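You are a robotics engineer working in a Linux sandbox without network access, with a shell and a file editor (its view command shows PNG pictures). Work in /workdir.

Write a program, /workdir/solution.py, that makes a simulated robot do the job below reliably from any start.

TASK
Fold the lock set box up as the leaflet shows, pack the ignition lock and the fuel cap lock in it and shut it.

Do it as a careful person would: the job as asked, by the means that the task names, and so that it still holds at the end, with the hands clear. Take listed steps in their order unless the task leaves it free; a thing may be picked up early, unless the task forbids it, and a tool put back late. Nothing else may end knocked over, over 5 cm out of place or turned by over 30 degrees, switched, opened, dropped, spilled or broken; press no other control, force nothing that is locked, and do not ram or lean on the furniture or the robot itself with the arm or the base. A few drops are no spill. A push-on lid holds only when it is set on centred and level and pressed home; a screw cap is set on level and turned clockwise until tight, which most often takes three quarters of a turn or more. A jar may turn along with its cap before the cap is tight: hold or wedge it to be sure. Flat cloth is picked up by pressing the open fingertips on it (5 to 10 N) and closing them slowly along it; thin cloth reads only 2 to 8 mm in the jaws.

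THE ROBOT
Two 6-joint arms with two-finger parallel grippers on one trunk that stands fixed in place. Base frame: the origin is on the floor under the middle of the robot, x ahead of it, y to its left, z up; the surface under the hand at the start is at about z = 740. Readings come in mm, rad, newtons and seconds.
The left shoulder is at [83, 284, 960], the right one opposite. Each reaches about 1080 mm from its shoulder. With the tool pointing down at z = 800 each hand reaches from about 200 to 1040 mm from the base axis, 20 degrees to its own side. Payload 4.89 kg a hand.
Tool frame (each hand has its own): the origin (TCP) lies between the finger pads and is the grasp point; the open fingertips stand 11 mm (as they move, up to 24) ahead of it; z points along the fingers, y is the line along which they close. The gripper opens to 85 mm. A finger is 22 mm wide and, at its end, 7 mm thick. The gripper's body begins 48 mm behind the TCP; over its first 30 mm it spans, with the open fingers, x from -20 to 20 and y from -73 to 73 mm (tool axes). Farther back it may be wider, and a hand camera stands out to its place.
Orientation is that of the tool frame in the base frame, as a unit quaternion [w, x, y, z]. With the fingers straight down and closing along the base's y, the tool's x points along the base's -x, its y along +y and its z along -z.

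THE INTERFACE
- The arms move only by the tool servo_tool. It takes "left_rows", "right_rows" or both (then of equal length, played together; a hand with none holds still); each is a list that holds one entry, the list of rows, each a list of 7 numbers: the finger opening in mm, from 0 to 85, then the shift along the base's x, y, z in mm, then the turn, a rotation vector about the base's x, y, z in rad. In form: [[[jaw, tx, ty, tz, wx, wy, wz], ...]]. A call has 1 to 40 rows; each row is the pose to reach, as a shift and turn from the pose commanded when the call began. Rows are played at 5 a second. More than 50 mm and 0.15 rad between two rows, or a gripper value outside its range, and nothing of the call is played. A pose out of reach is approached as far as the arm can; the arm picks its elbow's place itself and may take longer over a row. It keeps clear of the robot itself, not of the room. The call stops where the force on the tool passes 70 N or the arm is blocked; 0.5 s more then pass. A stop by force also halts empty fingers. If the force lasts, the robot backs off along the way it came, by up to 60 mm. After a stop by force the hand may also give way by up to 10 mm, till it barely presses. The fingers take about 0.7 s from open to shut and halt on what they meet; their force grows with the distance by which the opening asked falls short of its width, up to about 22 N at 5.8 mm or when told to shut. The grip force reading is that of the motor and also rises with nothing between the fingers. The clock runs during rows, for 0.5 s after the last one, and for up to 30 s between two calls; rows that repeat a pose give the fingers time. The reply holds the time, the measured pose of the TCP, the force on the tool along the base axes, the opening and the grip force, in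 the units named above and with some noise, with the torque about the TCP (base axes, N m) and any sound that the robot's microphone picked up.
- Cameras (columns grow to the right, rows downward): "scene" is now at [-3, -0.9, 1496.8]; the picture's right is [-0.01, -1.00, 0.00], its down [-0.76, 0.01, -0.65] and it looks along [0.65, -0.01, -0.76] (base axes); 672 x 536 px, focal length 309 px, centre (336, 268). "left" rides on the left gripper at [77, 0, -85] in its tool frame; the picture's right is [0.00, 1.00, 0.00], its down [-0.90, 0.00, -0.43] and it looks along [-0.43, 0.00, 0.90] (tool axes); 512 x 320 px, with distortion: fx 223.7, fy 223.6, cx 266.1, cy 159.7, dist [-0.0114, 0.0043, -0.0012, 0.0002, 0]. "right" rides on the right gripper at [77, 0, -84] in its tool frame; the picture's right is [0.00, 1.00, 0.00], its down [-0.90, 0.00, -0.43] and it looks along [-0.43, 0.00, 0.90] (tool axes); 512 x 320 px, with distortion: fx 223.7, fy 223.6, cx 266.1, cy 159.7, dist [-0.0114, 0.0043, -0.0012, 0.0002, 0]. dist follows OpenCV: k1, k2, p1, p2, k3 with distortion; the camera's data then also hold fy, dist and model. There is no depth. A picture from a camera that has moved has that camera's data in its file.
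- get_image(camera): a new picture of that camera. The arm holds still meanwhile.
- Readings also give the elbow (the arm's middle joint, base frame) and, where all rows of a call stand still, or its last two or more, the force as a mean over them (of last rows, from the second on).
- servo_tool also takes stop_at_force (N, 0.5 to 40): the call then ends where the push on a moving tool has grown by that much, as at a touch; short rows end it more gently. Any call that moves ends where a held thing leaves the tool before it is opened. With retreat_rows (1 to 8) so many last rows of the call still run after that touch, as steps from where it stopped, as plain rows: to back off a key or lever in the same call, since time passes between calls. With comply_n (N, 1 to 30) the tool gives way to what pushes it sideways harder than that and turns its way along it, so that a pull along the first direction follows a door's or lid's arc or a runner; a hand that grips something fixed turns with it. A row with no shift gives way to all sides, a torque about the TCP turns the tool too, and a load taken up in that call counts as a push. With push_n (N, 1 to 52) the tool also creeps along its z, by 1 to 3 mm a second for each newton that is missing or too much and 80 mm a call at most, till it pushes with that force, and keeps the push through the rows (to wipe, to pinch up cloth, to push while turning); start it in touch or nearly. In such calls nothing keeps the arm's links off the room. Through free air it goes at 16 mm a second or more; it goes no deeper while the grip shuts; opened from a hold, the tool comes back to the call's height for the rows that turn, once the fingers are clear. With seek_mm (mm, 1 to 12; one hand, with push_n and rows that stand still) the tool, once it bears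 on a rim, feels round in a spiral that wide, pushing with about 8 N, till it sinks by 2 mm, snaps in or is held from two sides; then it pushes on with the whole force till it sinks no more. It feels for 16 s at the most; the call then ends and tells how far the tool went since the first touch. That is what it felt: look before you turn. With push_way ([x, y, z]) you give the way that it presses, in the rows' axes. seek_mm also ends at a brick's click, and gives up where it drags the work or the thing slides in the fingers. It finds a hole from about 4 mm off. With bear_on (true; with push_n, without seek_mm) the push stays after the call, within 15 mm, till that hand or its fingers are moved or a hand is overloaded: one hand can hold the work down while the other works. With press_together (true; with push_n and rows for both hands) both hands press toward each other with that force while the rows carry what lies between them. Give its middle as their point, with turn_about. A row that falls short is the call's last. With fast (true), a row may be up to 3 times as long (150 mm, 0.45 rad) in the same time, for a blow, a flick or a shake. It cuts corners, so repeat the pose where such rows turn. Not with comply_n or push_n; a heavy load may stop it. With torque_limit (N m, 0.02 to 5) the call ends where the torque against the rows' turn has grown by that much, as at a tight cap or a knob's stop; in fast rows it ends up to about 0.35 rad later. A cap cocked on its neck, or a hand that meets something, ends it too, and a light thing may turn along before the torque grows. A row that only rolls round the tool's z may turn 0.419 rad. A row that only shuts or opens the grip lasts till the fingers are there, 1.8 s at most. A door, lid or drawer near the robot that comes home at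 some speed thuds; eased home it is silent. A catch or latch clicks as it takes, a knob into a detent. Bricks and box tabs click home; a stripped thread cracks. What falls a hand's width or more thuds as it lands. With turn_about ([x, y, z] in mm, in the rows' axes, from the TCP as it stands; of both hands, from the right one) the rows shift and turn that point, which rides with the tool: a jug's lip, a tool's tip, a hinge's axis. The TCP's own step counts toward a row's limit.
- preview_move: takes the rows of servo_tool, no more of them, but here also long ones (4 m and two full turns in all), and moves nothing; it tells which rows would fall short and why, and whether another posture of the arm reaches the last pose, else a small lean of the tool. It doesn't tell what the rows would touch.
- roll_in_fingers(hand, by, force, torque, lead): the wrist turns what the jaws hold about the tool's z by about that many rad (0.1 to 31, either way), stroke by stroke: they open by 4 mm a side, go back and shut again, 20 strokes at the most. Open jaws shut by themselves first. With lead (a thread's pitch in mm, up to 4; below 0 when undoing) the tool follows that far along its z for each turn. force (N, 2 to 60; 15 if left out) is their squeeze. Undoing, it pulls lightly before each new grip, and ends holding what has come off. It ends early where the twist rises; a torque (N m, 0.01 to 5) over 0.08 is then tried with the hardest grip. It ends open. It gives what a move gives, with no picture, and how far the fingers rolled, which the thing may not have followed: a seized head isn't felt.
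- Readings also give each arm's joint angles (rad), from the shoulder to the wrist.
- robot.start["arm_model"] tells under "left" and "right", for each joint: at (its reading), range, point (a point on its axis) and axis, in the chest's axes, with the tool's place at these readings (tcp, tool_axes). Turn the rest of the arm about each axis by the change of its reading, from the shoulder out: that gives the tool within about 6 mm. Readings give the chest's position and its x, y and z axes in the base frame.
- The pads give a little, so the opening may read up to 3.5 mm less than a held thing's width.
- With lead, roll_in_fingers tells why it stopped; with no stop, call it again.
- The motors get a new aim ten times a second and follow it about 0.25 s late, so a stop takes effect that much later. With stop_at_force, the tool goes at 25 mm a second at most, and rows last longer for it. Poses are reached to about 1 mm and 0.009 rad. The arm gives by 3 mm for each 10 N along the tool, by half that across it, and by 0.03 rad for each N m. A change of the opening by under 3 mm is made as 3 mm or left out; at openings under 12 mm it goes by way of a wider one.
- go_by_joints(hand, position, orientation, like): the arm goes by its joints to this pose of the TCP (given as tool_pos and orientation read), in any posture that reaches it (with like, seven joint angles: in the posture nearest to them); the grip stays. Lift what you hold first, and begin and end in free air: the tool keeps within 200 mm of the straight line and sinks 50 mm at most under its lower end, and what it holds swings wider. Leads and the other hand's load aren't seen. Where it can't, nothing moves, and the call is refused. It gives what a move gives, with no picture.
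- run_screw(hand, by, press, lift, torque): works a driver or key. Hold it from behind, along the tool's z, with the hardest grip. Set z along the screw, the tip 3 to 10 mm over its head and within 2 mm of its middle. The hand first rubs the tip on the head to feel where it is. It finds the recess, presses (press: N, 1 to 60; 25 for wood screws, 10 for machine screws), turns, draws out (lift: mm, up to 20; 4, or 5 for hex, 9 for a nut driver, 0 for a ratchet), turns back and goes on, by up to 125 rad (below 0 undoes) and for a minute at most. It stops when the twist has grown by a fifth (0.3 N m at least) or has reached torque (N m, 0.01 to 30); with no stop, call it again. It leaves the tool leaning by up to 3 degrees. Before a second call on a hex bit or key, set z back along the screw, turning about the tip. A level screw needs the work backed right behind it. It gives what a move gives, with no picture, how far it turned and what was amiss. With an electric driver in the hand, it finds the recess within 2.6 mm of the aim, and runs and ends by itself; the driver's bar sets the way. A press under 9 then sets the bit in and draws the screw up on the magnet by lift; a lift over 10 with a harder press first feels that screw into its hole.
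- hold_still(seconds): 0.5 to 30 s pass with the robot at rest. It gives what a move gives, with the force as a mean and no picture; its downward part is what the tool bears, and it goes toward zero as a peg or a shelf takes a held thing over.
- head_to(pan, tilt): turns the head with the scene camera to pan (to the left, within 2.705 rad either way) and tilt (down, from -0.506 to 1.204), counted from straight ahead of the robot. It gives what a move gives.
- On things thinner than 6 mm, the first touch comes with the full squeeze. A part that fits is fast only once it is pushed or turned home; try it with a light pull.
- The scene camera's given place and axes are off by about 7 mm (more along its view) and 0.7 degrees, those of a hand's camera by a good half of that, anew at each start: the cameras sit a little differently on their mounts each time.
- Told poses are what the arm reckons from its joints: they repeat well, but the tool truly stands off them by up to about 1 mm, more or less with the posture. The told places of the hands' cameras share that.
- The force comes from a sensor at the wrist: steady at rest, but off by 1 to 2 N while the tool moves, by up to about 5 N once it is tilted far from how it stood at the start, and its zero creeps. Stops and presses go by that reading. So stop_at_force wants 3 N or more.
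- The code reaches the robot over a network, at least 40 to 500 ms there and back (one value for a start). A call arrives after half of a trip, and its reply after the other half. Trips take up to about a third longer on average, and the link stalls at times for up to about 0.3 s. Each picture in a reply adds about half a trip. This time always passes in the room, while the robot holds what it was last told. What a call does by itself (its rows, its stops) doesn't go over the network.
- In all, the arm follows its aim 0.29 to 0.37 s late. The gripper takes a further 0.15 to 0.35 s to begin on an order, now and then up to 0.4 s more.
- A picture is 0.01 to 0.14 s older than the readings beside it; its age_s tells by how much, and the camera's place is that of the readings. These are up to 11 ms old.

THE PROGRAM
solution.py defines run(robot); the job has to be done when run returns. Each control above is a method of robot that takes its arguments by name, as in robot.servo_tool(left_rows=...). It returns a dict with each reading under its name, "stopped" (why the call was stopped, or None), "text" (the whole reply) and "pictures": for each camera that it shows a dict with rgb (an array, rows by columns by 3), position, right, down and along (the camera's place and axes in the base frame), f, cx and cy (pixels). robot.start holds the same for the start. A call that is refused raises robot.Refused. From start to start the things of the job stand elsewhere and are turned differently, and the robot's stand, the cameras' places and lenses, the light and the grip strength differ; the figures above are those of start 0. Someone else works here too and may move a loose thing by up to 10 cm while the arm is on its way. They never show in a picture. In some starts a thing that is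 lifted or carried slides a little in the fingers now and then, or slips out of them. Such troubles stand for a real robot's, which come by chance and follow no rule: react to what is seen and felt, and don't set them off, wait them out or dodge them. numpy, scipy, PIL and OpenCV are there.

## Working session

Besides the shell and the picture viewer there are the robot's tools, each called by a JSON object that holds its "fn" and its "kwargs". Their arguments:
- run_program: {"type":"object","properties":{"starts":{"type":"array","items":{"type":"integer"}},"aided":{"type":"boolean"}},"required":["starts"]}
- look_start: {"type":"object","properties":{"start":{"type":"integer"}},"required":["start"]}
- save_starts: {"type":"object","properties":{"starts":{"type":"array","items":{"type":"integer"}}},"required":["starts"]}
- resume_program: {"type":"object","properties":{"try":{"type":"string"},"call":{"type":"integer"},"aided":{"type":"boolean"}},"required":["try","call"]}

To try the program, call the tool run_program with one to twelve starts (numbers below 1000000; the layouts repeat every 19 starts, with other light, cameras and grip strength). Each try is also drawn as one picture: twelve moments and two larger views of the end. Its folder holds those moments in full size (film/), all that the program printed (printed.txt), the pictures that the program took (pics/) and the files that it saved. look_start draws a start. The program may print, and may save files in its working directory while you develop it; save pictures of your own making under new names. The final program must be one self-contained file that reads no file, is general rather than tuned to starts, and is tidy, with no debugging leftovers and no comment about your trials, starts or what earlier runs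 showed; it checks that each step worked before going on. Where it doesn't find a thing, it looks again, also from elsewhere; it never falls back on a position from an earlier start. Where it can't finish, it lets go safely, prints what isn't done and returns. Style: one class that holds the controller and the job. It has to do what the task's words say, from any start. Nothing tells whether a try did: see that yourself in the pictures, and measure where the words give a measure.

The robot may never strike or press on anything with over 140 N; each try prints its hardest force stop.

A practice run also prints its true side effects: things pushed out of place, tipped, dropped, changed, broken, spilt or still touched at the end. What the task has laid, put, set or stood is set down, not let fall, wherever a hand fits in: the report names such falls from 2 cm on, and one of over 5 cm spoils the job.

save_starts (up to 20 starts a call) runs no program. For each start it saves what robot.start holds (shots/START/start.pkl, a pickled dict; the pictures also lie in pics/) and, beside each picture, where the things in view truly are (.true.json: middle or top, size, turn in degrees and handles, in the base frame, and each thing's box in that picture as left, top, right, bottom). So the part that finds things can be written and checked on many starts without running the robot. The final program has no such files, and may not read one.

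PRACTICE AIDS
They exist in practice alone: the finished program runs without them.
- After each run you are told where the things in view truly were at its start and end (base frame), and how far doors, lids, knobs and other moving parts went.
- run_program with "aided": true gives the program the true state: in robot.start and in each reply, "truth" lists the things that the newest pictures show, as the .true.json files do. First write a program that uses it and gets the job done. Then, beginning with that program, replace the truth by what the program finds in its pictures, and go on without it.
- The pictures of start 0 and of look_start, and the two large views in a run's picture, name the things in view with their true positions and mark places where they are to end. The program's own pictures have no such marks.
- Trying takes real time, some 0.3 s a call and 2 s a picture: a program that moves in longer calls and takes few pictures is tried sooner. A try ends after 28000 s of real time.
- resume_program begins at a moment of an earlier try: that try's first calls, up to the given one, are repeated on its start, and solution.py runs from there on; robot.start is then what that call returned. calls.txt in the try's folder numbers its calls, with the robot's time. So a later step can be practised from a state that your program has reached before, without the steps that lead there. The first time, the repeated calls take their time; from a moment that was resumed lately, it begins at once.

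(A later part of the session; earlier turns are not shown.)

```bash
cd /workdir && cp dev/final_v6.py solution.py && ls runs | tail -8 && for d in runs/062_*; do echo "== $d"; ls $d; cat $d/trials.txt 2>/dev/null; done
```

```text
061_start565968
061_start643427
061_start734372
061_start92225
061_start962743
062_start177160
062_start414048
062_start643427
== runs/062_start177160
calls.txt
film
film.png
log.txt
pics
printed.txt
shots.json
solution.py
trials.txt
0 fue table True call 273 + 63 ([546, 283, 764], 'tilt', 61, 'top', 63.0) -> ok [([583, 80, 760], 'tilt', 0, 'top', 37.0), ([659, 81, 759], 'tilt', 0, 'top', 34.0)]
1 fue table True call 365 + 43 ([712, 278, 756], 'tilt', 0, 'top', 31.0) -> ok [([583, 81, 760], 'tilt', 0, 'top', 37.0), ([659, 82, 759], 'tilt', 0, 'top', 34.0)]
2 fue tray True call 440 + 58 ([634, 66, 767], 'tilt', 61, 'top', 60.0) -> ok [([580, 85, 760], 'tilt', 0, 'top', 37.0), ([675, 84, 767], 'tilt', 60, 'top', 65.0)]
3 ERR the fuel cap lock is nowhere to be seen
4 ERR the fuel cap lock is nowhere to be seen
5 ERR the fuel cap lock is nowhere to be seen
6 ign table True call 745 + 90 ([652, 325, 756], 'tilt', 135, 'top', 47.0) -> the fuel cap lock is nowhere to be seen [([583, 80, 759], 'tilt', 124, 'top', 51.0), ([675, 84, 767], 'tilt', 60, 'top', 65.0)]
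7 ign table True call 863 + 90 ([654, 383, 756], 'tilt', 124, 'top', 48.0) -> the fuel cap lock is nowhere to be seen [([584, 78, 759], 'tilt', 124, 'top', 51.0), ([675, 84, 767], 'tilt', 60, 'top', 65.0)]
shut
== runs/062_start414048
calls.txt
film
film.png
log.txt
pics
printed.txt
shots.json
solution.py
trials.txt
0 fue table True call 276 + 43 ([682, -256, 756], 'tilt', 0, 'top', 31.0) -> ok [([585, -62, 760], 'tilt', 0, 'top', 37.0), ([660, -65, 759], 'tilt', 0, 'top', 34.0)]
1 fue table True call 348 + 43 ([705, -313, 756], 'tilt', 0, 'top', 31.0) -> ok [([584, -63, 760], 'tilt', 0, 'top', 37.0), ([660, -65, 759], 'tilt', 0, 'top', 34.0)]
2 fue tray True call 423 + 43 ([652, -61, 759], 'tilt', 0, 'top', 34.0) -> ok [([585, -63, 760], 'tilt', 0, 'top', 37.0), ([660, -66, 759], 'tilt', 0, 'top', 34.0)]
3 fue table True call 495 + 176 ([546, -239, 769], 'tilt', 90, 'top', 66.0) -> the fuel cap lock could not be put in the tray [([585, -63, 760], 'tilt', 0, 'top', 37.0), ([546, -239, 769], 'tilt', 90, 'top', 66.0)]
4 fue table False call 734 + 176 ([546, -239, 769], 'tilt', 90, 'top', 66.0) -> the fuel cap lock could not be put in the tray [([585, -63, 760], 'tilt', 0, 'top', 37.0), ([546, -239, 769], 'tilt', 90, 'top', 66.0)]
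5 fue tray False call 976 + 176 ([546, -239, 769], 'tilt', 90, 'top', 66.0) -> the fuel cap lock could not be put in the tray [([585, -63, 760], 'tilt', 0, 'top', 37.0), ([546, -239, 769], 'tilt', 90, 'top', 66.0)]
6 ign table True call 1180 + 176 ([627, -255, 757], 'tilt', 0, 'top', 34.0) -> the fuel cap lock could not be put in the tray [([585, -63, 760], 'tilt', 0, 'top', 37.0), ([546, -239, 769], 'tilt', 90, 'top', 66.0)]
7 ign table True call 1384 + 44 ([537, -202, 756], 'tilt', 135, 'top', 47.0) -> ok [([584, -61, 759], 'tilt', 135, 'top', 50.0), ([661, -66, 759], 'tilt', 180, 'top', 34.0)]
shut
== runs/062_start643427
calls.txt
film
film.png
log.txt
pics
printed.txt
shots.json
solution.py
trials.txt
0 fue table True call 285 + 63 ([688, 222, 764], 'tilt', 61, 'top', 66.0) -> ok [([682, 66, 760], 'tilt', 0, 'top', 37.0), ([758, 66, 759], 'tilt', 0, 'top', 34.0)]
1 ERR a move was stopped: stopped in row 1 (left hand): the force on the tool passed its limit at 262 N (the readings are from after the stop); the commanded pose is now the measured one
ep=48)
    ~~~~~~~~~^^^^^^^^^^^^^^^^^^^^^^^^^^^^^^^^^^^^^^^^^^^^^^^^^^^^^^^^^^^^^^^^^^^^^^^^^^^^^^^^^^^^^^^^
  File "solution.py", line 229, in move
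    raise RuntimeError("a move was stopped: " + stopped)
RuntimeError: a move was stopped: stopped in row 1 (left hand): the force on the tool passed its limit at 81 N (the readings are from after the stop); the commanded pose is now the measured one
```

```bash
cd /workdir && wc -l src/*.py && cat src/7_locks.py && cat dev/exp_tip.py
```

```text
  116 src/1_head.py
  175 src/2_motion.py
  179 src/3_model.py
  185 src/4_see.py
  125 src/5_place.py
  213 src/6_fold.py
  206 src/7_locks.py
  147 src/8_shut.py
 1346 total

    # ------------------------------------------------------------------ handling the locks

    def see_locks(self, pic, near):
        """The locks round a point that lie wholly in a hand's picture, clear of its open fingers, by name."""
        grid = np.stack(np.meshgrid(*[np.arange(-190, 190, 1.25)] * 2, indexing="ij"), -1) + near
        top, box, pixels = self.top_view(pic, grid, 17)
        last_row = np.where(abs(pixels[..., 0] - pic["cx"]) < 58, 275, 182)
        clear = (top.max(-1) > 0) & (pixels[..., 1] < last_row) & (grid[..., 0] > self.table_edge + 5)
        mask = ndimage.binary_opening(self.foreign(top, box) | ~clear, iterations=2)
        # Chrome that mirrors the card leaves gaps in a lock.
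        mask |= box & ndimage.binary_closing(mask & clear, iterations=3)
        # A ring round the cap's blue keyhole parts it from whatever it touches.
        keyholes = self.blobs(clear & (top @ [-1.0, 0.0, 1.0] > 0.12 * top.sum(-1) + 15), grid, 25)
        for keyhole in keyholes:
            mask &= abs(np.linalg.norm(grid - keyhole["middle"], axis=-1) - 35) > 1.5
        labels = ndimage.label(mask | ~clear)[0]
        blobs = self.blobs((labels > 0) & ~np.isin(labels, labels[~clear]), grid, 1000)
        found = {}
        for blob in sorted(blobs, key=lambda blob: -np.linalg.norm(blob["middle"] - near)):
            if 45 < blob["length"] < 130:
                name = "ignition lock" if blob["length"] > 74 else "fuel cap lock"
                found[name] = dict(blob, name=name, facing=self.facing(blob, keyholes) if "cap" in name else None)
        return found

    @staticmethod
    def facing(cap, keyholes):
        """The azimuth toward which the top of a cap on its side is turned. None if the cap lies flat."""
        if cap["breadth"] > 47:
            return None
        across = cap["heading"] + 90
        side = sum((keyhole["middle"] - cap["middle"]) @ [cos(across), sin(across)] for keyhole in keyholes
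                   if np.linalg.norm(keyhole["middle"] - cap["middle"]) < 35)
        return (across + 180 * (side < 0)) % 360

    def examine(self, near, names):
        """Looks down on a point with the nearer hand. Gives the nearest of these locks that it sees there."""
        hand = self.hand_for(near)
        for _ in range(3):
            seen = self.see_locks(self.look_down(hand, near, 270), near)
            lock = min((seen[name] for name in names if name in seen), default=None,
                       key=lambda lock: np.linalg.norm(lock["middle"] - near))
            if lock is None or np.linalg.norm(lock["middle"] - near) < 30:
                break
            near = lock["middle"]
        return lock and dict(lock, hand=hand)

    def find_lock(self, name, hints):
        """Looks for a lock at the hinted places, where the head sees loose things, and all round the box."""
        for head in HEAD_POSES:
            self.map_table(self.look_round(*head))
            loose = sorted(self.loose, key=lambda blob: abs(blob["length"] - 2 * LOCKS[name]["radius"]))
            places = hints + [blob["middle"] for blob in loose]
            if head == HEAD_POSES[-1]:
                places += list(self.in_base([(a, b) for a in (-70, 150) for b in (-330, -130, 60, 250, 440)], self.box))
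            for place in places:
                lock = self.examine(place, [name])
                if lock:
                    return lock
        raise RuntimeError(f"the {name} is nowhere to be seen")

    def room_at(self, points, lock):
        """How far points are from the box, the furniture and all loose things but this lock."""
        room = self.on_map(self.floor_room, points)
        for blob in self.loose:
            if np.linalg.norm(blob["middle"] - lock["middle"]) > 35:
                room = np.minimum(room, np.linalg.norm(points - blob["middle"], axis=-1) - blob["length"] / 2)
        return room

    @staticmethod
    def carrying_pose(lock, point, height, spin=0, jaw=0):
        """The pose with the fingertips, were they shut on the lock, `height` over a point of the table."""
        matrix = turn(Z, spin) @ lock["axes"]
        tip = np.array([*point, TABLE_Z + height])
        return tip - matrix[:, 2] * finger_length(LOCKS[lock["name"]]["width"]), matrix, jaw

    def holds(self, hand):
        return self.aim[hand][2] == 0 and self.opening(hand) > 18

    def grasp(self, lock):
        """Takes hold of a lock that still lies where it was seen. True if it is then in the hand."""
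        hand, middle, width = lock["hand"], lock["middle"], LOCKS[lock["name"]]["width"]
        if lock["name"] == "ignition lock":
            lock["azimuth"] = 180 + wrap(lock["heading"], 180)
        elif lock["facing"] is not None:
            lock["azimuth"] = np.clip(lock["facing"], 10, 350)
        else:
            lock["azimuth"] = max((180, 150, 210, 120, 240, 90, 270), key=lambda a: min(25, self.room_at(
                middle + np.outer([-1, 1], [-sin(a), cos(a)]) * (width / 2 + 18), lock).min()))
        lock["axes"] = self.reach_lean(hand, middle) @ tool(lock["azimuth"])

        def over(height, jaw):
            return self.carrying_pose(lock, middle, height, jaw=jaw)

        self.go(hand, over(115, 85), over(62, 85), over(62, 85), over(62, 85))
        again = self.see_locks(self.picture(hand), middle).get(lock["name"])
        jaw = width + (14 if self.in_tray(lock) else 24)
        if again and np.linalg.norm(again["middle"] - middle) < 16:
            self.go(hand, over(62, jaw))
            if self.go(hand, over(8, jaw), step=5, stop_at_force=6):
                self.go(hand, over(8, 0))
                self.wait(0.5)
                if self.holds(hand):
                    return True
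            self.shift(hand, jaw=jaw)
        self.go(hand, over(115, jaw))
        return False

    def carry(self, lock, goal, spin):
        """Carries a lock to over the goal, turning it by `spin`, no higher than what is in the way asks for."""
        start = np.array(self.in_base(self.tip(lock["hand"]), self.box))
        share = np.linspace(0, 1, int(max(np.linalg.norm(goal - start) / 25, abs(spin) / 7)) + 3)
        points = start + np.outer(share, goal - start)
        high = ndimage.binary_dilation(self.room_at(points, lock) < LOCKS[lock["name"]]["radius"] + 15)
        heights = np.where(high, 74 if self.angles else 56, 24)
        poses = [self.carrying_pose(lock, point, height, spin * t) for point, height, t in zip(points, heights, share)]
        return self.go(lock["hand"], *poses, step=28, holding=True) and self.holds(lock["hand"])

    def lower(self, hand):
        """Lowers what the hand holds until it bears on something. Gives the height of the fingertips then."""
        for _ in range(3):
            height = self.tip(hand)[2]
            self.shift(hand, (0, 0, 3 - height), step=4, stop_at_force=4.5, holding=True)
            if not self.holds(hand) or self.tip(hand)[2] < 16 or self.tip(hand)[2] > height - 2:
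                break
        return self.tip(hand)[2]

    def transfer(self, lock, goal, spin=0):
        """Takes a grasped lock to the goal and sets it down. False if it left the fingers or the place was taken."""
        hand = lock["hand"]
        arrived = self.carry(lock, goal, spin)
        if arrived and self.lower(hand) > 34 and self.holds(hand):
            arrived, lock["axes"] = False, self.aim[hand][1]
            if self.carry(lock, lock["middle"], -spin):
                self.lower(hand)
        elif not arrived and self.holds(hand):
            self.lower(hand)
        arrived = arrived and self.holds(hand)
        if self.holds(hand):
            self.release(hand)
        else:
            print(f"The {lock['name']} has slipped out of the fingers and has to be picked up again.")
        self.go(hand, self.lifted(hand, 110))
        return arrived

    def free_spot(self, lock, room):
        """The spot nearest to a lock where there is room for it and for the hand."""
        shoulder = self.shoulders[lock["hand"]]
        spare = np.min([room - 45, self.room_at(MAP, lock) - 50, MAP[..., 0] - self.table_edge - 40,
                        860 - np.linalg.norm(MAP - shoulder, axis=-1), MAP[..., 1] * np.sign(shoulder[1])], axis=0)
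        spare = np.minimum(spare - LOCKS[lock["name"]]["radius"], 0)
        return MAP.reshape(-1, 2)[np.argmax(20 * spare - np.linalg.norm(MAP - lock["middle"], axis=-1))]

    def park(self, blob, room):
        """Moves a lock out of the blank's way."""
        lock = self.examine(blob["middle"], LOCKS)
        if lock and np.linalg.norm(lock["middle"] - blob["middle"]) < 40 and self.grasp(lock):
            self.transfer(lock, self.free_spot(lock, room))

    def right_cap(self, lock):
        """Tilts a cap that was gripped lying on its side back onto its base, for on edge it would prop the lid up."""
        hand, spot = lock["hand"], self.free_spot(lock, self.floor_room - 25)
        outward = 90 if hand == "left" else 270
        if self.carry(lock, spot, 360 - outward - lock["azimuth"]):
            lock["axes"] = tool(360 - outward, 55, outward)
            self.go(hand, self.carrying_pose(lock, spot, 40), holding=True)
        if self.holds(hand):
            self.lower(hand)
        self.release(hand, 20)

    def in_tray(self, lock):
        axes, origin = self.box_axes(self.box)
        a, b = ((lock["points"] - origin[:2]) @ axes[:2, :2]).T
        return abs(a).max() < 97 and -68 < b.min() and b.max() < 72

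    def place_in_tray(self, name, others):
        """The first of a lock's places in the tray that the other lock leaves free."""
        places = self.in_base(LOCKS[name]["places"], self.box)
        room = [min([np.linalg.norm(other["points"] - place, axis=1).min() for other in others] + [33])
                for place in places]
        return places[np.argmax(room)]

    def pack_locks(self):
        """Goes on until both locks are seen in the tray. One that has slipped into it is set down properly if the
        fingers get round it."""
        settled = set()
        for _ in range(14):
            seen = {}
            for pic in sorted(self.inspect(), key=lambda pic: pic["name"] == self.front_hand):
                seen.update(self.see_locks(pic, self.in_base((0, 50), self.box)))
            inside = {name: lock for name, lock in seen.items() if self.in_tray(lock)}
            settled &= set(inside)
            name = next((name for name in LOCKS if name not in settled), None)
            if name is None:
                return
            lock = self.find_lock(name, [seen[name]["middle"]] if name in seen else [])
            goal = self.place_in_tray(name, [inside[other] for other in inside if other != name])
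            azimuth = 180 + self.mirror * wrap(LOCKS[name]["azimuth"] - 180) + wrap(self.box[2], 180)
            if not self.grasp(lock):
                if name in inside and lock["facing"] is None:
                    settled.add(name)
            elif lock["facing"] is not None:
                self.right_cap(lock)
            elif self.transfer(lock, goal, azimuth - lock["azimuth"]):
                settled.add(name)
        raise RuntimeError(f"the {name} could not be put in the tray")

def lockinfo(s,name):
    t=s.truth.get(name); return t and (np.round(t['centre']).astype(int).tolist(),'tilt',t['tilt'],'top',t['foot_top_z'][1]-740)
def knock(s,name,rng,mode):
    """takes a lock and lets it fall askew"""
    for _ in range(4):
        s.look_round(0,0.85) ; s.inspect()
        lock=s.find_lock(name,[np.array(s.truth[name]['centre'][:2])] if name in s.truth else [])
        if s.grasp(lock): break
    else: return False
    hand=lock['hand']; side=1 if hand=='left' else -1; front=hand==s.front_hand
    if mode=='tray': ab=(rng.uniform(15,45),rng.uniform(-25,25)); h=85
    else: ab=(rng.uniform(-60,120),rng.uniform(-290,-140) if front else rng.uniform(350,400)); h=50
    goal=s.in_base(ab,s.box); az=rng.uniform(60,300)
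    if not s.carry(lock,goal,az-lock['azimuth']): s.go(hand,s.lifted(hand,110)); return True
    s.go(hand,s.lifted(hand,100),holding=True)
    if 'cap' in name:
        az=rng.uniform(20,110) if az<180 else rng.uniform(250,340)
        lock['axes']=tool(az); s.go(hand,s.carrying_pose(lock,goal,100),holding=True)
        lock['axes']=tool(az,rng.uniform(55,68),az+180)
    else: lock['axes']=tool(az,rng.uniform(45,55),az+90*(1 if az<180 else -1)); h=max(h,70)
    s.go(hand,s.carrying_pose(lock,goal,100),holding=True); s.go(hand,s.carrying_pose(lock,goal,h),holding=True,stop_at_force=8)
    s.release(hand,25); s.go(hand,(s.lifted(hand,130)[0],tool(az),85)); return True
def run(robot):
    s=Dev(robot); rng=np.random.default_rng(int(abs(robot.start['left_tool_pos'][0])*10+robot.start['pictures']['scene']['rgb'].sum()%1000))
    out=open('trials.txt','w')
    def note(*a): print(*a,file=out); out.flush(); log('#####',*a)
    try:
        for f in(s.lay_out_blank,s.fold_sides,s.fold_ears,s.fold_front,s.fold_lid_flaps,s.pack_locks): f()
        for k,(name,mode) in enumerate(PLAN):
            try:
                ok=knock(s,name,rng,mode); s.look_round(0,0.85); s.inspect() if mode=='tray' else 0; before=lockinfo(s,name); n=s.n
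                try: s.pack_locks(); res='ok'
                except RuntimeError as e: res=str(e)
                note(k,name[:3],mode,ok,'call',n,'+',s.n-n,before,'->',res,[lockinfo(s,x) for x in LOCKS])
            except RuntimeError as e: note(k,'ERR',e); s.withdraw()
        s.shut_lid(); note('shut')
    except Exception: note(traceback.format_exc()[-400:])
    s.withdraw(); s.picture('scene')
C,I="fuel cap lock","ignition lock"
PLAN=[(C,'table'),(C,'table'),(C,'tray'),(C,'table'),(C,'table'),(C,'tray'),(I,'table'),(I,'table')]
```

```bash
cd /workdir && cat src/1_head.py src/2_motion.py
```

```text
"""Folds the lock set box, packs the ignition lock and the fuel cap lock in it and shuts it.

Lengths are in mm, forces in N and angles in degrees. Most poses are given in the box's frame:
the origin lies on the table under the middle of the floor panel, a runs across the box, away
from the robot, b runs toward the lid and z up. The frame is mirrored when the lid lies to the
robot's right, so that one set of moves serves both ways round.
"""
import itertools
import re

import cv2
import numpy as np
from scipy import ndimage
from scipy.optimize import least_squares
from scipy.spatial.transform import Rotation

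HANDS = ("left", "right")
Y, Z = np.eye(3)[1:]
FINGERS_DOWN = np.diag([-1.0, 1.0, -1.0])
CAMERA_ON_TOOL = np.array([77.0, 0.0, -85.0])
MOUNT_SPREAD = {"scene": [5, 5, 8, 0.6, 0.6, 0.6], **{hand: [3, 3, 4, 0.35, 0.35, 0.35] for hand in HANDS}}
WRIST = 242.0
UPRIGHT_REACH = 900.0
HEAD_POSES = [(0, 0.85), (0.3, 0.75), (-0.3, 0.95)]
TABLE_Z = 740.0
TABLE_COLOUR = np.array([104.0, 122.0, 105.0])
CARD = 3.0
CARD_TINT = np.array([1.62, 1.37, 1.0])

# The map of the table: cells of MAP_CELL mm, rows along the base's x and columns along its y.
MAP_CELL = 3.0
MAP = np.stack(np.meshgrid(np.arange(270, 1170, MAP_CELL), np.arange(-780, 780, MAP_CELL), indexing="ij"), -1)

# For each lock: the width at which it is gripped, the radius of a circle round it, its places
# in the tray and the hand's azimuth when it is set down there.
LOCKS = {
    "ignition lock": {"width": 30, "radius": 55, "places": [(-30, 3), (30, 3)], "azimuth": 230},
    "fuel cap lock": {"width": 56, "radius": 28, "azimuth": 180,
                      "places": [(47, 2), (-52, 2), (56, -18), (56, 20), (-56, -18), (-56, 20)]},
}

# The part of the table that the box and the fingers need while the box is folded.
WORK_AREA = [(-30, -225), (30, -225), (100, -180), (172, -130), (172, 130), (160, 235), (80, 295), (25, 335),
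             (-25, 335), (-80, 295), (-160, 235), (-172, 130), (-172, -130), (-100, -180)]

# Pairs of opposite edges by which two fingertips can slide the flat blank: a point and its outward normal.
BLANK_GRIPS = [(((0, -170), (0, -1)), ((0, 284.5), (0, 1)))] + [
    (((-140, b), (-1, 0)), ((140, b), (1, 0))) for b in (40, 0, -40)]

# The flat blank: for each panel its parent, a point on its crease, the way in which it leaves
# the crease and its outline. Panels ending in + or - come as a mirrored pair.
MIDDLE_PANELS = {
    "floor": (None, (0, 0), (0, 1), [(91.5, -69), (91.5, 69)]),
    "front": ("floor", (0, -69), (0, -1), [(93, -117), (93, -69)]),
    "rim": ("front", (0, -117), (0, -1), [(89, -124), (89, -117)]),
    "inner": ("rim", (0, -124), (0, -1),
              [(33, -170), (36, -173.3), (66, -173.3), (69, -170), (86.3, -170), (89, -124)]),
    "back": ("floor", (0, 69), (0, 1), [(93, 69), (93, 117)]),
    "lid": ("back", (0, 117), (0, 1), [(87, 117), (87, 245)]),
    "flap": ("lid", (0, 245), (0, 1), [(82.5, 245), (71, 284.5)]),
}
PAIRED_PANELS = {
    "side": ("floor", (91.5, 0), (1, 0), [(91.5, -65.6), (140, -65.6), (140, 65.6), (91.5, 65.6)]),
    "front ear": ("side", (0, -65.6), (0, -1),
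                  [(94.5, -65.6), (94.5, -125.7), (128.5, -125.7), (138, -105), (138, -65.6)]),
    "back ear": ("side", (0, 65.6), (0, 1), [(94.5, 65.6), (138, 65.6), (138, 101.5), (128.5, 122), (94.5, 122)]),
    "wing": ("lid", (87, 0), (1, 0),
             [(87, 124), (98, 126.5), (110, 137.5), (119, 151), (127.2, 168), (127.2, 223.5), (87, 239)]),
}

# The stretch of each paired panel's cut edge that shows the card's flutes: its a, and its b from and to.
FLUTED_EDGES = {"side": (140, -60, 60), "front ear": (138, -105, -67), "back ear": (138, 67, 102),
                "wing": (127.2, 168, 223)}
FLUTE_PITCH = 7.7

# The outer top edge of the tray once its walls are locked.
TRAY_TOP = [(-93.8, -71, 47), (93.8, -71, 47), (93.8, 64, 47), (-93.8, 64, 47)]


def sin(deg):
    return np.sin(np.radians(deg))


def cos(deg):
    return np.cos(np.radians(deg))


def wrap(deg, period=360):
    return (deg + period / 2) % period - period / 2


def turn(axis, deg):
    return Rotation.from_rotvec(np.asarray(axis, float) * np.radians(deg)).as_matrix()


def rotvec(matrix):
    return Rotation.from_matrix(matrix).as_rotvec()


def tool(camera=180, lean=0, toward=0):
    """Fingers down, the camera on the side of azimuth `camera`, the hand leaning `toward` an azimuth."""
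    return turn([-sin(toward), cos(toward), 0], lean) @ turn(Z, camera - 180) @ FINGERS_DOWN


def signs(names):
    """On which sides of the box the paired panels among these lie."""
    return [1 if name.endswith("+") else -1 for name in names if name[-1] in "+-"]


def finger_length(opening):
    """How far the fingertips stand ahead of the TCP."""
    return np.sqrt(57.5 ** 2 - (opening / 2 - 5.5) ** 2) - 33.2


class LockSetPacker:
    """The controller of both arms and the job. A step that cannot be done raises RuntimeError."""

    def __init__(self, robot):
        self.robot = robot
        self.reply = robot.start
        self.sounds = ""
        self.rise = {hand: 0.0 for hand in HANDS}
        self.aim = {hand: self.measured(hand) for hand in HANDS}
        self.shoulders = {hand: self.shoulder(hand) for hand in HANDS}
        self.mounts = {camera: np.zeros(6) for camera in ("scene",) + HANDS}
        self.gains = {}
        self.calibrated = False
        self.mirror, self.front_hand, self.lid_hand = 1, "right", "left"
        self.box = np.array([700.0, 0.0, 0.0])
        self.angles = {}
        self.table_edge = self.clearance = self.floor_room = None
        self.loose = []
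        self.build_model()

    # ------------------------------------------------------------------ readings

    def call(self, name, **arguments):
        reply = getattr(self.robot, name)(**arguments)
        if "left_tool_pos" in reply:
            self.reply = reply
        self.sounds += " ".join(re.findall(r"heard: (.*)", reply["text"]))
        return reply

    def picture(self, camera):
        pic = dict(self.call("get_image", camera=camera)["pictures"][camera], name=camera)
        pic["position"] = pic["position"] - Z * self.rise.get(camera, 0.0)
        pic["rgb"] = self.true_colours(pic)
        return pic

    def shoulder(self, hand):
        """Where the arm's first, upright axis stands."""
        start = self.robot.start
        point = np.array(start["arm_model"][hand]["point"][0])
        return (start["chest position"] + point @ np.array(start["chest axes"]))[:2]

    def measured(self, hand):
        w, x, y, z = self.reply[hand + "_orientation"]
        return (np.array(self.reply[hand + "_tool_pos"]) - Z * self.rise[hand],
                Rotation.from_quat([x, y, z, w]).as_matrix(), float(np.clip(self.opening(hand), 0, 85)))

    def opening(self, hand):
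        return self.reply[hand + "_gripper_width"]

    def force(self, hand):
        """The force on the tool in the box's frame."""
        force = self.reply.get(hand + "_mean force", self.reply[hand + "_contact_force"])
        return np.array(force) @ self.box_axes(self.box)[0]

    def tip(self, hand, edge=(0, 0, 0)):
        """Where the fingertips are in the box's frame; `edge` is a point beside their middle."""
        position, matrix, opening = self.measured(hand)
        axes, origin = self.box_axes(self.box)
        return (position + matrix @ [edge[0], edge[1] * self.mirror, edge[2] + finger_length(opening)] - origin) @ axes

    # ------------------------------------------------------------------ moving

    def at(self, point, matrix, jaw=0, edge=(0, 0, 0), box=None):
        """The pose (TCP, axes, opening) that puts the fingertips at a point of the box's frame."""
        axes, origin = self.box_axes(self.box if box is None else box)
        matrix = axes @ matrix @ np.diag([1, self.mirror, 1])
        offset = [edge[0], edge[1] * self.mirror, edge[2] + finger_length(jaw)]
        return origin + axes @ np.asarray(point, float) - matrix @ offset, matrix, jaw

    def reach_lean(self, hand, point, height=0):
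        """The turn that leans a hand toward its shoulder as far as it takes to reach this high over a point."""
        way = self.shoulders[hand] - point[:2]
        far = np.linalg.norm(way)
        beyond = far - UPRIGHT_REACH + height ** 2 / 1600
        return turn([-way[1] / far, way[0] / far, 0], np.clip(beyond / 4.5, 0, 28))

    def move(self, paths, step=40, holding=False, **limits):
        """Takes each hand in `paths` through its poses, in rows of `step` mm at most.

        Returns False if the move ended early at a touch that was asked for, or because what the
        hand was `holding` left it."""
        rows = {hand: [self.aim[hand]] for hand in paths}
        for goals in zip(*paths.values()):
            legs = [(rows[hand], *rows[hand][-1][:2], *goal) for hand, goal in zip(paths, goals)]
            count = int(max(max(np.linalg.norm(p1 - p0) / step, np.linalg.norm(rotvec(r1 @ r0.T)) / 0.13)
                            for _, p0, r0, p1, r1, _ in legs)) + 1
            for row, p0, r0, p1, r1, jaw in legs:
                spin = np.degrees(rotvec(r1 @ r0.T))
                row += [(p0 + (p1 - p0) * t, turn(spin, t) @ r0, jaw) for t in np.arange(1, count + 1) / count]
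        done, total, restarts = 1, len(next(iter(rows.values()))), 0
        both = {hand: rows.get(hand, [self.aim[hand]] * total) for hand in HANDS}
        while done < total:
            batch = {hand: [[float(jaw), *(p - self.aim[hand][0]).tolist(), *rotvec(r @ self.aim[hand][1].T).tolist()]
                            for p, r, jaw in rows[hand][done:done + 40]] for hand in rows}
            count = min(next((i for i, row in enumerate(part) if np.linalg.norm(row[4:]) > 2.6), len(part))
                        for part in batch.values())
            reply = self.call("servo_tool", **{hand + "_rows": [batch[hand][:count]] for hand in rows}, **limits)
            stopped = reply["stopped"]
            if not stopped:
                done += count
                for hand in rows:
                    self.aim[hand] = rows[hand][done - 1]
                    if hand + " hand out of reach" in reply["text"]:
                        self.settle_aim(hand)
                continue
            # After a stop both hands count from where they stand, so a hand that was pressing has to press anew.
            rows = both
            self.aim = {hand: self.measured(hand)[:2] + rows[hand][done][2:] for hand in HANDS}
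            # Card that slides off a finger is also told as a thing leaving the tool.
            lost = "left the tool" in stopped
            if holding if lost else "stop_at_force" in limits:
                return False
            restarts += 1
            if not lost or restarts > 8:
                raise RuntimeError("a move was stopped: " + stopped)
            row = re.search(r"row (\d+)", stopped)
            done += max(int(row.group(1)) - 1, 0) if row else 0
        return True

    def settle_aim(self, hand):
        """Counts from where a free hand stands if it has not come to the pose it was sent to."""
        if np.linalg.norm(self.measured(hand)[0] - self.aim[hand][0]) > 2:
            self.aim[hand] = self.measured(hand)[:2] + self.aim[hand][2:]

    def go(self, hand, *poses, **options):
        return self.move({hand: poses}, **options)

    def shift(self, hand, by=(0, 0, 0), jaw=None, **options):
        position, matrix, opening = self.aim[hand]
        position = position + self.box_axes(self.box)[0] @ np.asarray(by, float)
        return self.go(hand, (position, matrix, opening if jaw is None else jaw), **options)

    def wait(self, seconds):
        self.call("hold_still", seconds=seconds)

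    def lifted(self, hand, height):
        """The hand's pose, raised if need be until the fingertips are this high over the table."""
        position, matrix, jaw = self.aim[hand]
        return position + Z * max(height - self.tip(hand)[2], 0), matrix, jaw

    def release(self, hand, by=11):
        """Opens the fingers by so much and draws them up."""
        self.shift(hand, jaw=min(self.opening(hand) + by, 85))
        self.go(hand, self.lifted(hand, 110))
        self.settle_aim(hand)

    def aside(self, hand):
        return np.array([480.0, np.sign(self.shoulders[hand][1]) * 500, TABLE_Z + 360]), FINGERS_DOWN, 85

    def stand_aside(self, *hands):
        self.move({hand: [self.lifted(hand, 150), self.aside(hand)] for hand in hands or HANDS}, step=48)

    def view_pose(self, hand, point, height, camera=180, lean=0):
        """The pose from which the hand's camera, `height` over the table, has this point in clear view."""
        matrix = tool(camera, lean, camera + 180)
        for _ in range(2):
            sight = matrix @ [-sin(12), 0, cos(12)]
            position = np.array([*point[:2], TABLE_Z]) + sight * height / sight[2] - matrix @ CAMERA_ON_TOOL
            pose = position, matrix, 85
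            matrix = self.reach_lean(hand, position - WRIST * matrix[:, 2], height - 60) @ matrix
        return pose

    def look_from(self, poses):
        """Brings the hands to these poses, lets them settle and takes a picture with each."""
        self.move({hand: [self.lifted(hand, 100), pose, pose, pose] for hand, pose in poses.items()})
        pics = [self.picture(hand) for hand in poses]
        for hand in HANDS:
            self.settle_aim(hand)
        return pics

    def look_down(self, hand, point, height):
        """One hand's picture of a point on the table, with the other hand out of the way."""
        self.stand_aside(*[other for other in HANDS if other != hand])
        return self.look_from({hand: self.view_pose(hand, point, height, lean=8)})[0]

    def hand_for(self, point):
        return min(HANDS, key=lambda hand: np.linalg.norm(point - self.shoulders[hand]))
```

```bash
cd /workdir && cat src/4_see.py src/8_shut.py
```

```text
    def flat_panels(self):
        """The panels that still lie flat on the table, and the tray's walls once they are locked."""
        flat = set()
        for name, panel in self.panels.items():
            if not self.angles.get(name) and (panel[0] is None or panel[0] in flat):
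                flat.add(name)
        return sorted(flat - {"floor"}) + ["tray"] * (self.angles.get("inner") == 90)

    def top_view(self, pic, grid, height=0):
        """What a picture shows on a level grid, which of it is the box, and the pixels behind it."""
        points = np.dstack([grid, np.full(grid.shape[:2], TABLE_Z + height)])
        eye, pixels = self.camera_frame(pic)[1], self.project(pic, points)
        box = self.cast(self.panel_frames(self.box, self.angles), eye, points - eye)[0] > 0
        return self.sample(pic, pixels), box, pixels

    def search_box(self, pic):
        """Looks for the box's shape all over the head camera's picture and takes its place if it fits."""
        grid, eye = MAP[::2, ::2], self.camera_frame(pic)[1]
        warmth = np.float32(self.top_view(pic, grid)[0] @ [2.0, -1.0, -1.0])
        patch = np.stack(np.meshgrid(*[np.arange(-55, 56) * 2 * MAP_CELL] * 2, [TABLE_Z], indexing="ij"), -1)[:, :, 0]
        rays = patch + [*self.box[:2], 0] - eye
        found = []
        for yaw in self.box[2] + np.arange(-180, 180, 4):
            shape = self.cast(self.panel_frames([*self.box[:2], yaw], self.angles), eye, rays)[0] > 0
            ring = ndimage.binary_dilation(shape, iterations=4) & ~shape
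            score = cv2.filter2D(warmth, -1, np.float32(shape / shape.sum() - ring / ring.sum()))
            found.append((score.max(), *grid.reshape(-1, 2)[score.argmax()], wrap(yaw)))
        pose, agreement = self.fit_box([pic], max(found)[1:], list(self.panels))
        if agreement > 0.4:
            self.box = pose
        return agreement > 0.4

    @staticmethod
    def foreign(top, box):
        """Where a top view shows neither the green table nor the box's brown card."""
        top = cv2.GaussianBlur(top, (0, 0), 1.2)
        green, warm = (top @ weights / (top.sum(-1) + 1) for weights in ([-1.0, 2.0, -1.0], [1.0, 0.0, -1.0]))
        table = green > np.median(np.append(green[green > 0.05], 0.1)) - 0.04
        card = warm > np.median(np.append(warm[box & (warm > 0.08)], 0.165)) - 0.085
        return ~table & ~(ndimage.binary_dilation(box, iterations=3) & card)

    @staticmethod
    def blobs(mask, grid, area):
        """The patches of a mask that have at least this area, with their middles, headings and sizes."""
        cell = abs(grid[1, 0, 0] - grid[0, 0, 0])
        labels, count = ndimage.label(ndimage.binary_opening(mask))
        found = []
        for k in range(1, count + 1):
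            points = grid[labels == k]
            if len(points) * cell ** 2 > area:
                axes = np.linalg.svd(points - points.mean(0), full_matrices=False)[2]
                low, high = np.percentile(points @ axes.T, [0.5, 99.5], axis=0)
                found.append({"middle": (low + high) / 2 @ axes, "points": points, "length": high[0] - low[0],
                              "breadth": high[1] - low[1], "heading": np.degrees(np.arctan2(axes[0, 1], axes[0, 0]))})
        return found

    def map_table(self, pic):
        """Finds the table's edges, the room that the furniture leaves and the loose things."""
        top, box, _ = self.top_view(pic, MAP)
        other = self.foreign(top, box)
        x, y = MAP[:, 0, 0], MAP[0, :, 1]
        across = np.nanmedian(np.where(box, np.nan, top[..., 1])[:, abs(y) < 450], axis=1)
        self.table_edge = x[np.argmax(ndimage.gaussian_filter1d(across, 1, order=1) * (x > 330) * (x < 720))]
        along = np.median((top[..., 1] * ~other)[abs(x - self.table_edge - 170) < 130], axis=0)
        along = ndimage.gaussian_filter1d(along, 1, order=1) * (abs(y) > 400)
        other &= ~(self.is_card(top) & (x < self.table_edge + 40)[:, None])
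        other |= (y <= y[np.argmax(along * (y < 0))]) | (y >= y[np.argmin(along * (y > 0))])
        other &= (x > self.table_edge + 10)[:, None]
        large = cv2.morphologyEx(np.uint8(other), cv2.MORPH_OPEN, np.ones((29, 29), np.uint8))
        fixed = other & ndimage.binary_dilation(large, iterations=8)
        self.clearance = ndimage.distance_transform_edt(~fixed) * MAP_CELL
        self.floor_room = np.minimum(self.clearance, ndimage.distance_transform_edt(~box) * MAP_CELL)
        eye = self.camera_frame(pic)[1]
        self.loose = []
        for blob in self.blobs(other & ~fixed, MAP, 700):
            blob["middle"] += (eye[:2] - blob["middle"]) * 17 / (eye[2] - TABLE_Z)
            if 35 < blob["length"] < 170 and self.stretch(blob["middle"]) < 1050:
                self.loose.append(blob)

    def stretch(self, point):
        """How far the nearer arm has to reach for a point."""
        return min(np.linalg.norm(point[:2] - shoulder) for shoulder in self.shoulders.values())

    @staticmethod
    def on_map(values, points):
        cells = np.clip(np.round((np.asarray(points)[..., :2] - MAP[0, 0]) / MAP_CELL), 0, np.array(MAP.shape[:2]) - 1)
        return values[cells[..., 0].astype(int), cells[..., 1].astype(int)]

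    def look_round(self, pan, tilt):
        """A picture from the head, with the hands out of the way."""
        self.stand_aside()
        self.call("head_to", pan=pan, tilt=tilt)
        return self.picture("scene")

    def look_at_box(self):
        """A picture from each hand, one over either half of the box."""
        axes, origin = self.box_axes(self.box)
        middle = origin + axes[:, 1] * 65
        return self.look_from({hand: self.view_pose(hand, middle + Y * np.sign(self.shoulders[hand][1]) * 135, 310)
                               for hand in HANDS})

    def locate_box(self):
        """Finds the box afresh with all three cameras, and what else is on the table."""
        for head in HEAD_POSES:
            scene = self.look_round(*head)
            if not self.search_box(scene):
                continue
            pics = self.look_at_box()
            pose = self.fit_box(pics, self.box, self.flat_panels(), windows=(40, 20, 10))[0]
            mounts = dict(self.mounts)
            pose, agreement = self.fit_box(pics, pose, self.flat_panels(), not self.calibrated, windows=(8, 4, 2))
            if agreement > 0.45:
                self.box = pose
                if not self.angles:
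                    self.fit_box([scene], pose, list(self.panels), calibrate=True, still=True, windows=(40, 20, 10, 5))
                self.map_table(scene)
                return pics
            self.mounts = mounts
        raise RuntimeError("the box is nowhere to be seen")

    def calibrate(self):
        """Looks at the flat blank from three sides with each hand, which shows how the cameras sit."""
        axes, origin = self.box_axes(self.box)
        pics = []
        for hand in HANDS:
            self.stand_aside()
            for camera, aim in ((95, 45), (180, 25), (265, 45)):
                point = origin + axes[:, 1] * 55 + aim * np.array([cos(camera), sin(camera), 0])
                if camera == 95:
                    self.go(hand, self.view_pose(hand, point, 280))
                pics += self.look_from({hand: self.view_pose(hand, point, 280, camera, 8)})
        self.stand_aside()
        mounts = dict(self.mounts)
        pose, agreement = self.fit_box(pics, self.box, list(self.panels), calibrate=True)
        self.calibrated = agreement > 0.6
        self.box, self.mounts = (pose, self.mounts) if self.calibrated else (self.box, mounts)
        return self.calibrated

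    def inspect(self):
        """Looks at the box from above and follows it if it has moved. Gives the pictures."""
        pics = self.look_at_box()
        pose, agreement = self.fit_box(pics, self.box, self.flat_panels(), windows=(10, 5, 3, 2))
        if agreement < 0.5:
            return self.locate_box()
        self.box = pose
        return pics

    def fluted_edge(self, name, angle):
        """Points along a panel's fluted edge when it stands at this angle, and their b in the flat blank."""
        a, low, high = FLUTED_EDGES[name[:-1]]
        b = np.arange(low, high, 0.7)
        matrix, shift = self.panel_frames(self.box, {**self.angles, name: angle})[name]
        return np.column_stack([np.full(len(b), a * signs([name])[0]), b, 0 * b]) @ matrix.T + shift, b

    def flute_angle(self, pics, name):
        """The angle at which the flutes in a panel's upturned edge show best, and how well they show."""
        angles = np.arange(50, 126)
        lines, (b, *_) = zip(*[self.fluted_edge(name, angle) for angle in angles])
        score = 0
        for pic in pics:
            grey = self.sample(pic, self.project(pic, np.array(lines))).mean(-1)
            ripple = (grey / (ndimage.gaussian_filter1d(grey, 8) + 10) - 0.9) * (grey.min(1, keepdims=True) > 0)
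            score += abs(ripple @ (np.exp(2j * np.pi * b / FLUTE_PITCH) * np.hanning(len(b)))) * 2 / len(b)
        return int(angles[np.argmax(ndimage.gaussian_filter1d(score, 1.5))]), score.max()

    def agreement(self, pics, names, angles):
        """How many points of these panels' outline the pictures show where these angles would put them."""
        frames, count = self.panel_frames(self.box, {**self.angles, **angles}), 0
        for pic in pics:
            found, pixels, normal, _ = self.match_outline(pic, frames, names, 1)
            expected = self.project(pic, self.edge_points(frames, self.camera_frame(pic)[1], names)[0][found])
            count += np.exp(-np.sum((pixels - expected) * normal, 1) ** 2 / 4).sum()
        return count

    def measure_angle(self, pics, name):
        """How far a panel is folded, by its outline or its flutes. Looks more closely where these are faint."""
        if name[:-1] not in FLUTED_EDGES:
            return max(range(0, 100, 3), key=lambda angle: self.agreement(pics, [name], {name: angle}))
        angle, score = self.flute_angle(pics, name)
        if score < 0.12:
            point = self.fluted_edge(name, 85)[0].mean(0)[:2]
            hand = self.hand_for(point)
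            angle, score = self.flute_angle([self.look_down(hand, point, 190)], name)
        return angle if score > 0.05 else 0

    # ------------------------------------------------------------------ shutting the lid

    def raise_lid(self):
        """Lifts the flat lid by its flap, gets a finger under it and pushes it up and over the tray."""
        hand, flap = self.lid_hand, self.angles["flap"]

        def on_flap(a, jaw, out=22):
            b, z = 176 + out * cos(flap), out * sin(flap)
            point = (0, 69 + b * cos(a) - z * sin(a), 1.5 + b * sin(a) + z * cos(a))
            return self.at(point, tool(180, flap - 90 + a, -90))[:2] + (jaw,)

        self.go(hand, on_flap(0, 28, 100), on_flap(0, 28))
        self.go(hand, on_flap(0, 0))
        self.go(hand, *[on_flap(a, 0) for a in range(4, 61, 4)])
        self.wait(3)
        self.go(hand, *[on_flap(a, 0) for a in range(56, 27, -4)])
        self.go(hand, on_flap(28, 36))
        self.go(hand, on_flap(28, 36, 70))

        def under(a):
            radius = 176 + a / 45
            return self.at((0, 69 + radius * cos(a), 1.5 + radius * sin(a)), tool(-90, np.clip(75 - a, 0, 52), 90),
                           edge=(11, 0, -25))

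        low = tool(-90, 50, 90)
        self.go(hand, self.at((0, 310, 170), tool()), self.at((0, 310, 100), low), self.at((0, 280, 40), low))
        self.go(hand, under(14))
        self.go(hand, *[under(a) for a in range(18, 91, 3)])
        self.go(hand, *[self.at(self.lid_point(a, 104 + (a - 90) / 9), tool(-90), edge=(11, 0, 0))
                        for a in range(93, 136, 3)])
        self.go(hand, self.on_lid(135, 95))

    def right_lid(self):
        """Brings a lid that has sprung half open back over the tray. The back wall has to stand first,
        or the wings catch on the ears."""
        hand, low = self.lid_hand, tool(180, 50, 90)
        self.go(hand, self.at((0, 260, 200), tool()), self.at((0, 240, 60), low), self.at((0, 150, 14), low))
        self.go(hand, *[self.at((0, 71 + 42 * cos(a), 1.5 + 42 * sin(a)), low) for a in range(20, 91, 5)])
        self.go(hand, self.at((0, 72, 58), low), self.at(self.lid_point(133, 40), low), self.on_lid(143, 76), step=4)

    @staticmethod
    def lid_point(angle, radius):
        """A point on the lid's outer face when the back wall stands and the lid has turned by `angle` in all."""
        return 0, 69 + radius * cos(angle) + 1.5 * sin(angle), 49.5 + radius * sin(angle) - 1.5 * cos(angle)

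    def on_lid(self, angle, radius, jaw=0):
        """The pose with the tip of the finger nearer the flap on the lid."""
        return self.at(self.lid_point(angle, radius), tool(180, 20, 90), jaw, edge=(0, -jaw / 2, 0))

    def tuck_lid(self):
        """Lowers the lid while the other hand guides the flap in behind the front wall, and presses it home.

        One finger bears on the lid, and the other backs the box against the guide's push. True if the lid
        went all the way down."""
        hand, guide = self.lid_hand, self.front_hand

        def astride(angle, gap=0):
            return self.at((0, 70 + gap, 41), tool(180, 0.943 * (187.3 - angle), 90), 85, edge=(0, 42.5, 0))

        def on_flap(b, z):
            return self.at((0, b, z), tool(-90, 14, -90), edge=(-11, 0, 0))

        self.go(hand, *[self.on_lid(150, 76, jaw) for jaw in (0, 14, 28, 42, 54, 64, 72, 79, 85)], step=4)
        self.go(hand, astride(153, 10), astride(156), step=4)
        # The guide's side has to meet the flap's edge: a push on the flap's face would only lower the lid.
        catch = 93 + 39.5 * sin(155 + self.angles["flap"])
        self.go(guide, on_flap(-150, catch + 10), on_flap(-100, catch))
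        before = self.force(hand)
        self.go(guide, on_flap(-82, catch), on_flap(-60, 52 + catch / 4), on_flap(-51, 68), step=4)
        for push in (0, 4, 8):
            self.go(hand, astride(156), step=3)
            for a, b, z in ((159, -51, 65), (162, -53, 62), (165, -55, 61), (168, -58, 61)):
                self.move({hand: [astride(a)], guide: [on_flap(b + push, z)]}, step=3)
            if (self.force(hand) - before)[2] < 10:
                break
        self.go(guide, on_flap(-90, 70), on_flap(-120, 70))
        self.go(hand, *[astride(a) for a in range(170, 183, 2)], stop_at_force=20)
        self.wait(5)
        home = self.tip(hand, (0, -42.5, 0))[2] < 55
        self.shift(hand, (0, 6, 20), step=4)
        self.shift(hand, (0, 0, 80))
        return home

    def lid_is_down(self):
        """Looks across the box from low down, where a lid that has come up stands out against the table."""
        self.stand_aside(self.lid_hand)
        view = self.view_pose(self.front_hand, self.box[:2] + [30, 0], 200, lean=-35)
        pic = self.look_from({self.front_hand: view})[0]
        self.angles.update({"back": 90, "lid": 90, "flap": 90})
        grid = np.stack(np.meshgrid(np.arange(-90, 135, 2), np.arange(-130, 130, 2), indexing="ij"), -1) + self.box[:2]
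        top, box, _ = self.top_view(pic, grid, 50)
        return np.sum(self.is_card(top) & ~ndimage.binary_dilation(box, iterations=5)) < 60

    def shut_lid(self):
        holder, holding = self.front_hand, tool(180, 50, -90)
        for bring_over in (self.raise_lid, self.right_lid, self.right_lid):
            self.go(holder, self.at((-91.5, -35, 110), holding), self.at((-91.5, -35, 60), holding))
            self.go(holder, self.at((-91.5, -35, 44), holding), step=3)
            bring_over()
            self.go(holder, self.at((-91.5, -40, 60), holding), self.at((-91.5, -120, 90), holding),
                    self.at((-30, -260, 90), holding))
            home = self.tuck_lid()
            if self.lid_is_down() and home:
                return
            self.angles.update({"back": 50, "lid": 50, "flap": 27})
            pic = self.look_down(holder, self.in_base((0, -70), self.box), 310)
            self.box, agreement = self.fit_box([pic], self.box, ["tray"], windows=(30, 14, 7, 3, 2))
            if agreement < 0.4:
                break
        raise RuntimeError("the lid does not stay down")

    # ------------------------------------------------------------------ the job

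    def withdraw(self):
        """Sets down or lets go of what the hands hold, and takes them clear."""
        for hand in HANDS:
            if self.holds(hand):
                self.lower(hand)
            if 2 < self.opening(hand) < 70:
                self.release(hand)
        self.stand_aside()

    def run(self):
        steps = [("laying the blank out", self.lay_out_blank),
                 ("folding the sides up", self.fold_sides),
                 ("folding the ears in", self.fold_ears),
                 ("locking the front wall", self.fold_front),
                 ("folding the lid's wings and flap up", self.fold_lid_flaps),
                 ("packing the locks", self.pack_locks),
                 ("shutting the lid", self.shut_lid)]
        for k, (_, step) in enumerate(steps):
            try:
                step()
            except Exception as trouble:
                print(f"Stopped because {trouble}. Not done: " + ", ".join(name for name, _ in steps[k:]) + ".")
                break
        else:
            print("The box is folded, both locks are in it and its lid is shut.")
        try:
            self.withdraw()
        except Exception as trouble:
            print(f"The hands could not be taken clear because {trouble}.")


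def run(robot):
    LockSetPacker(robot).run()
```

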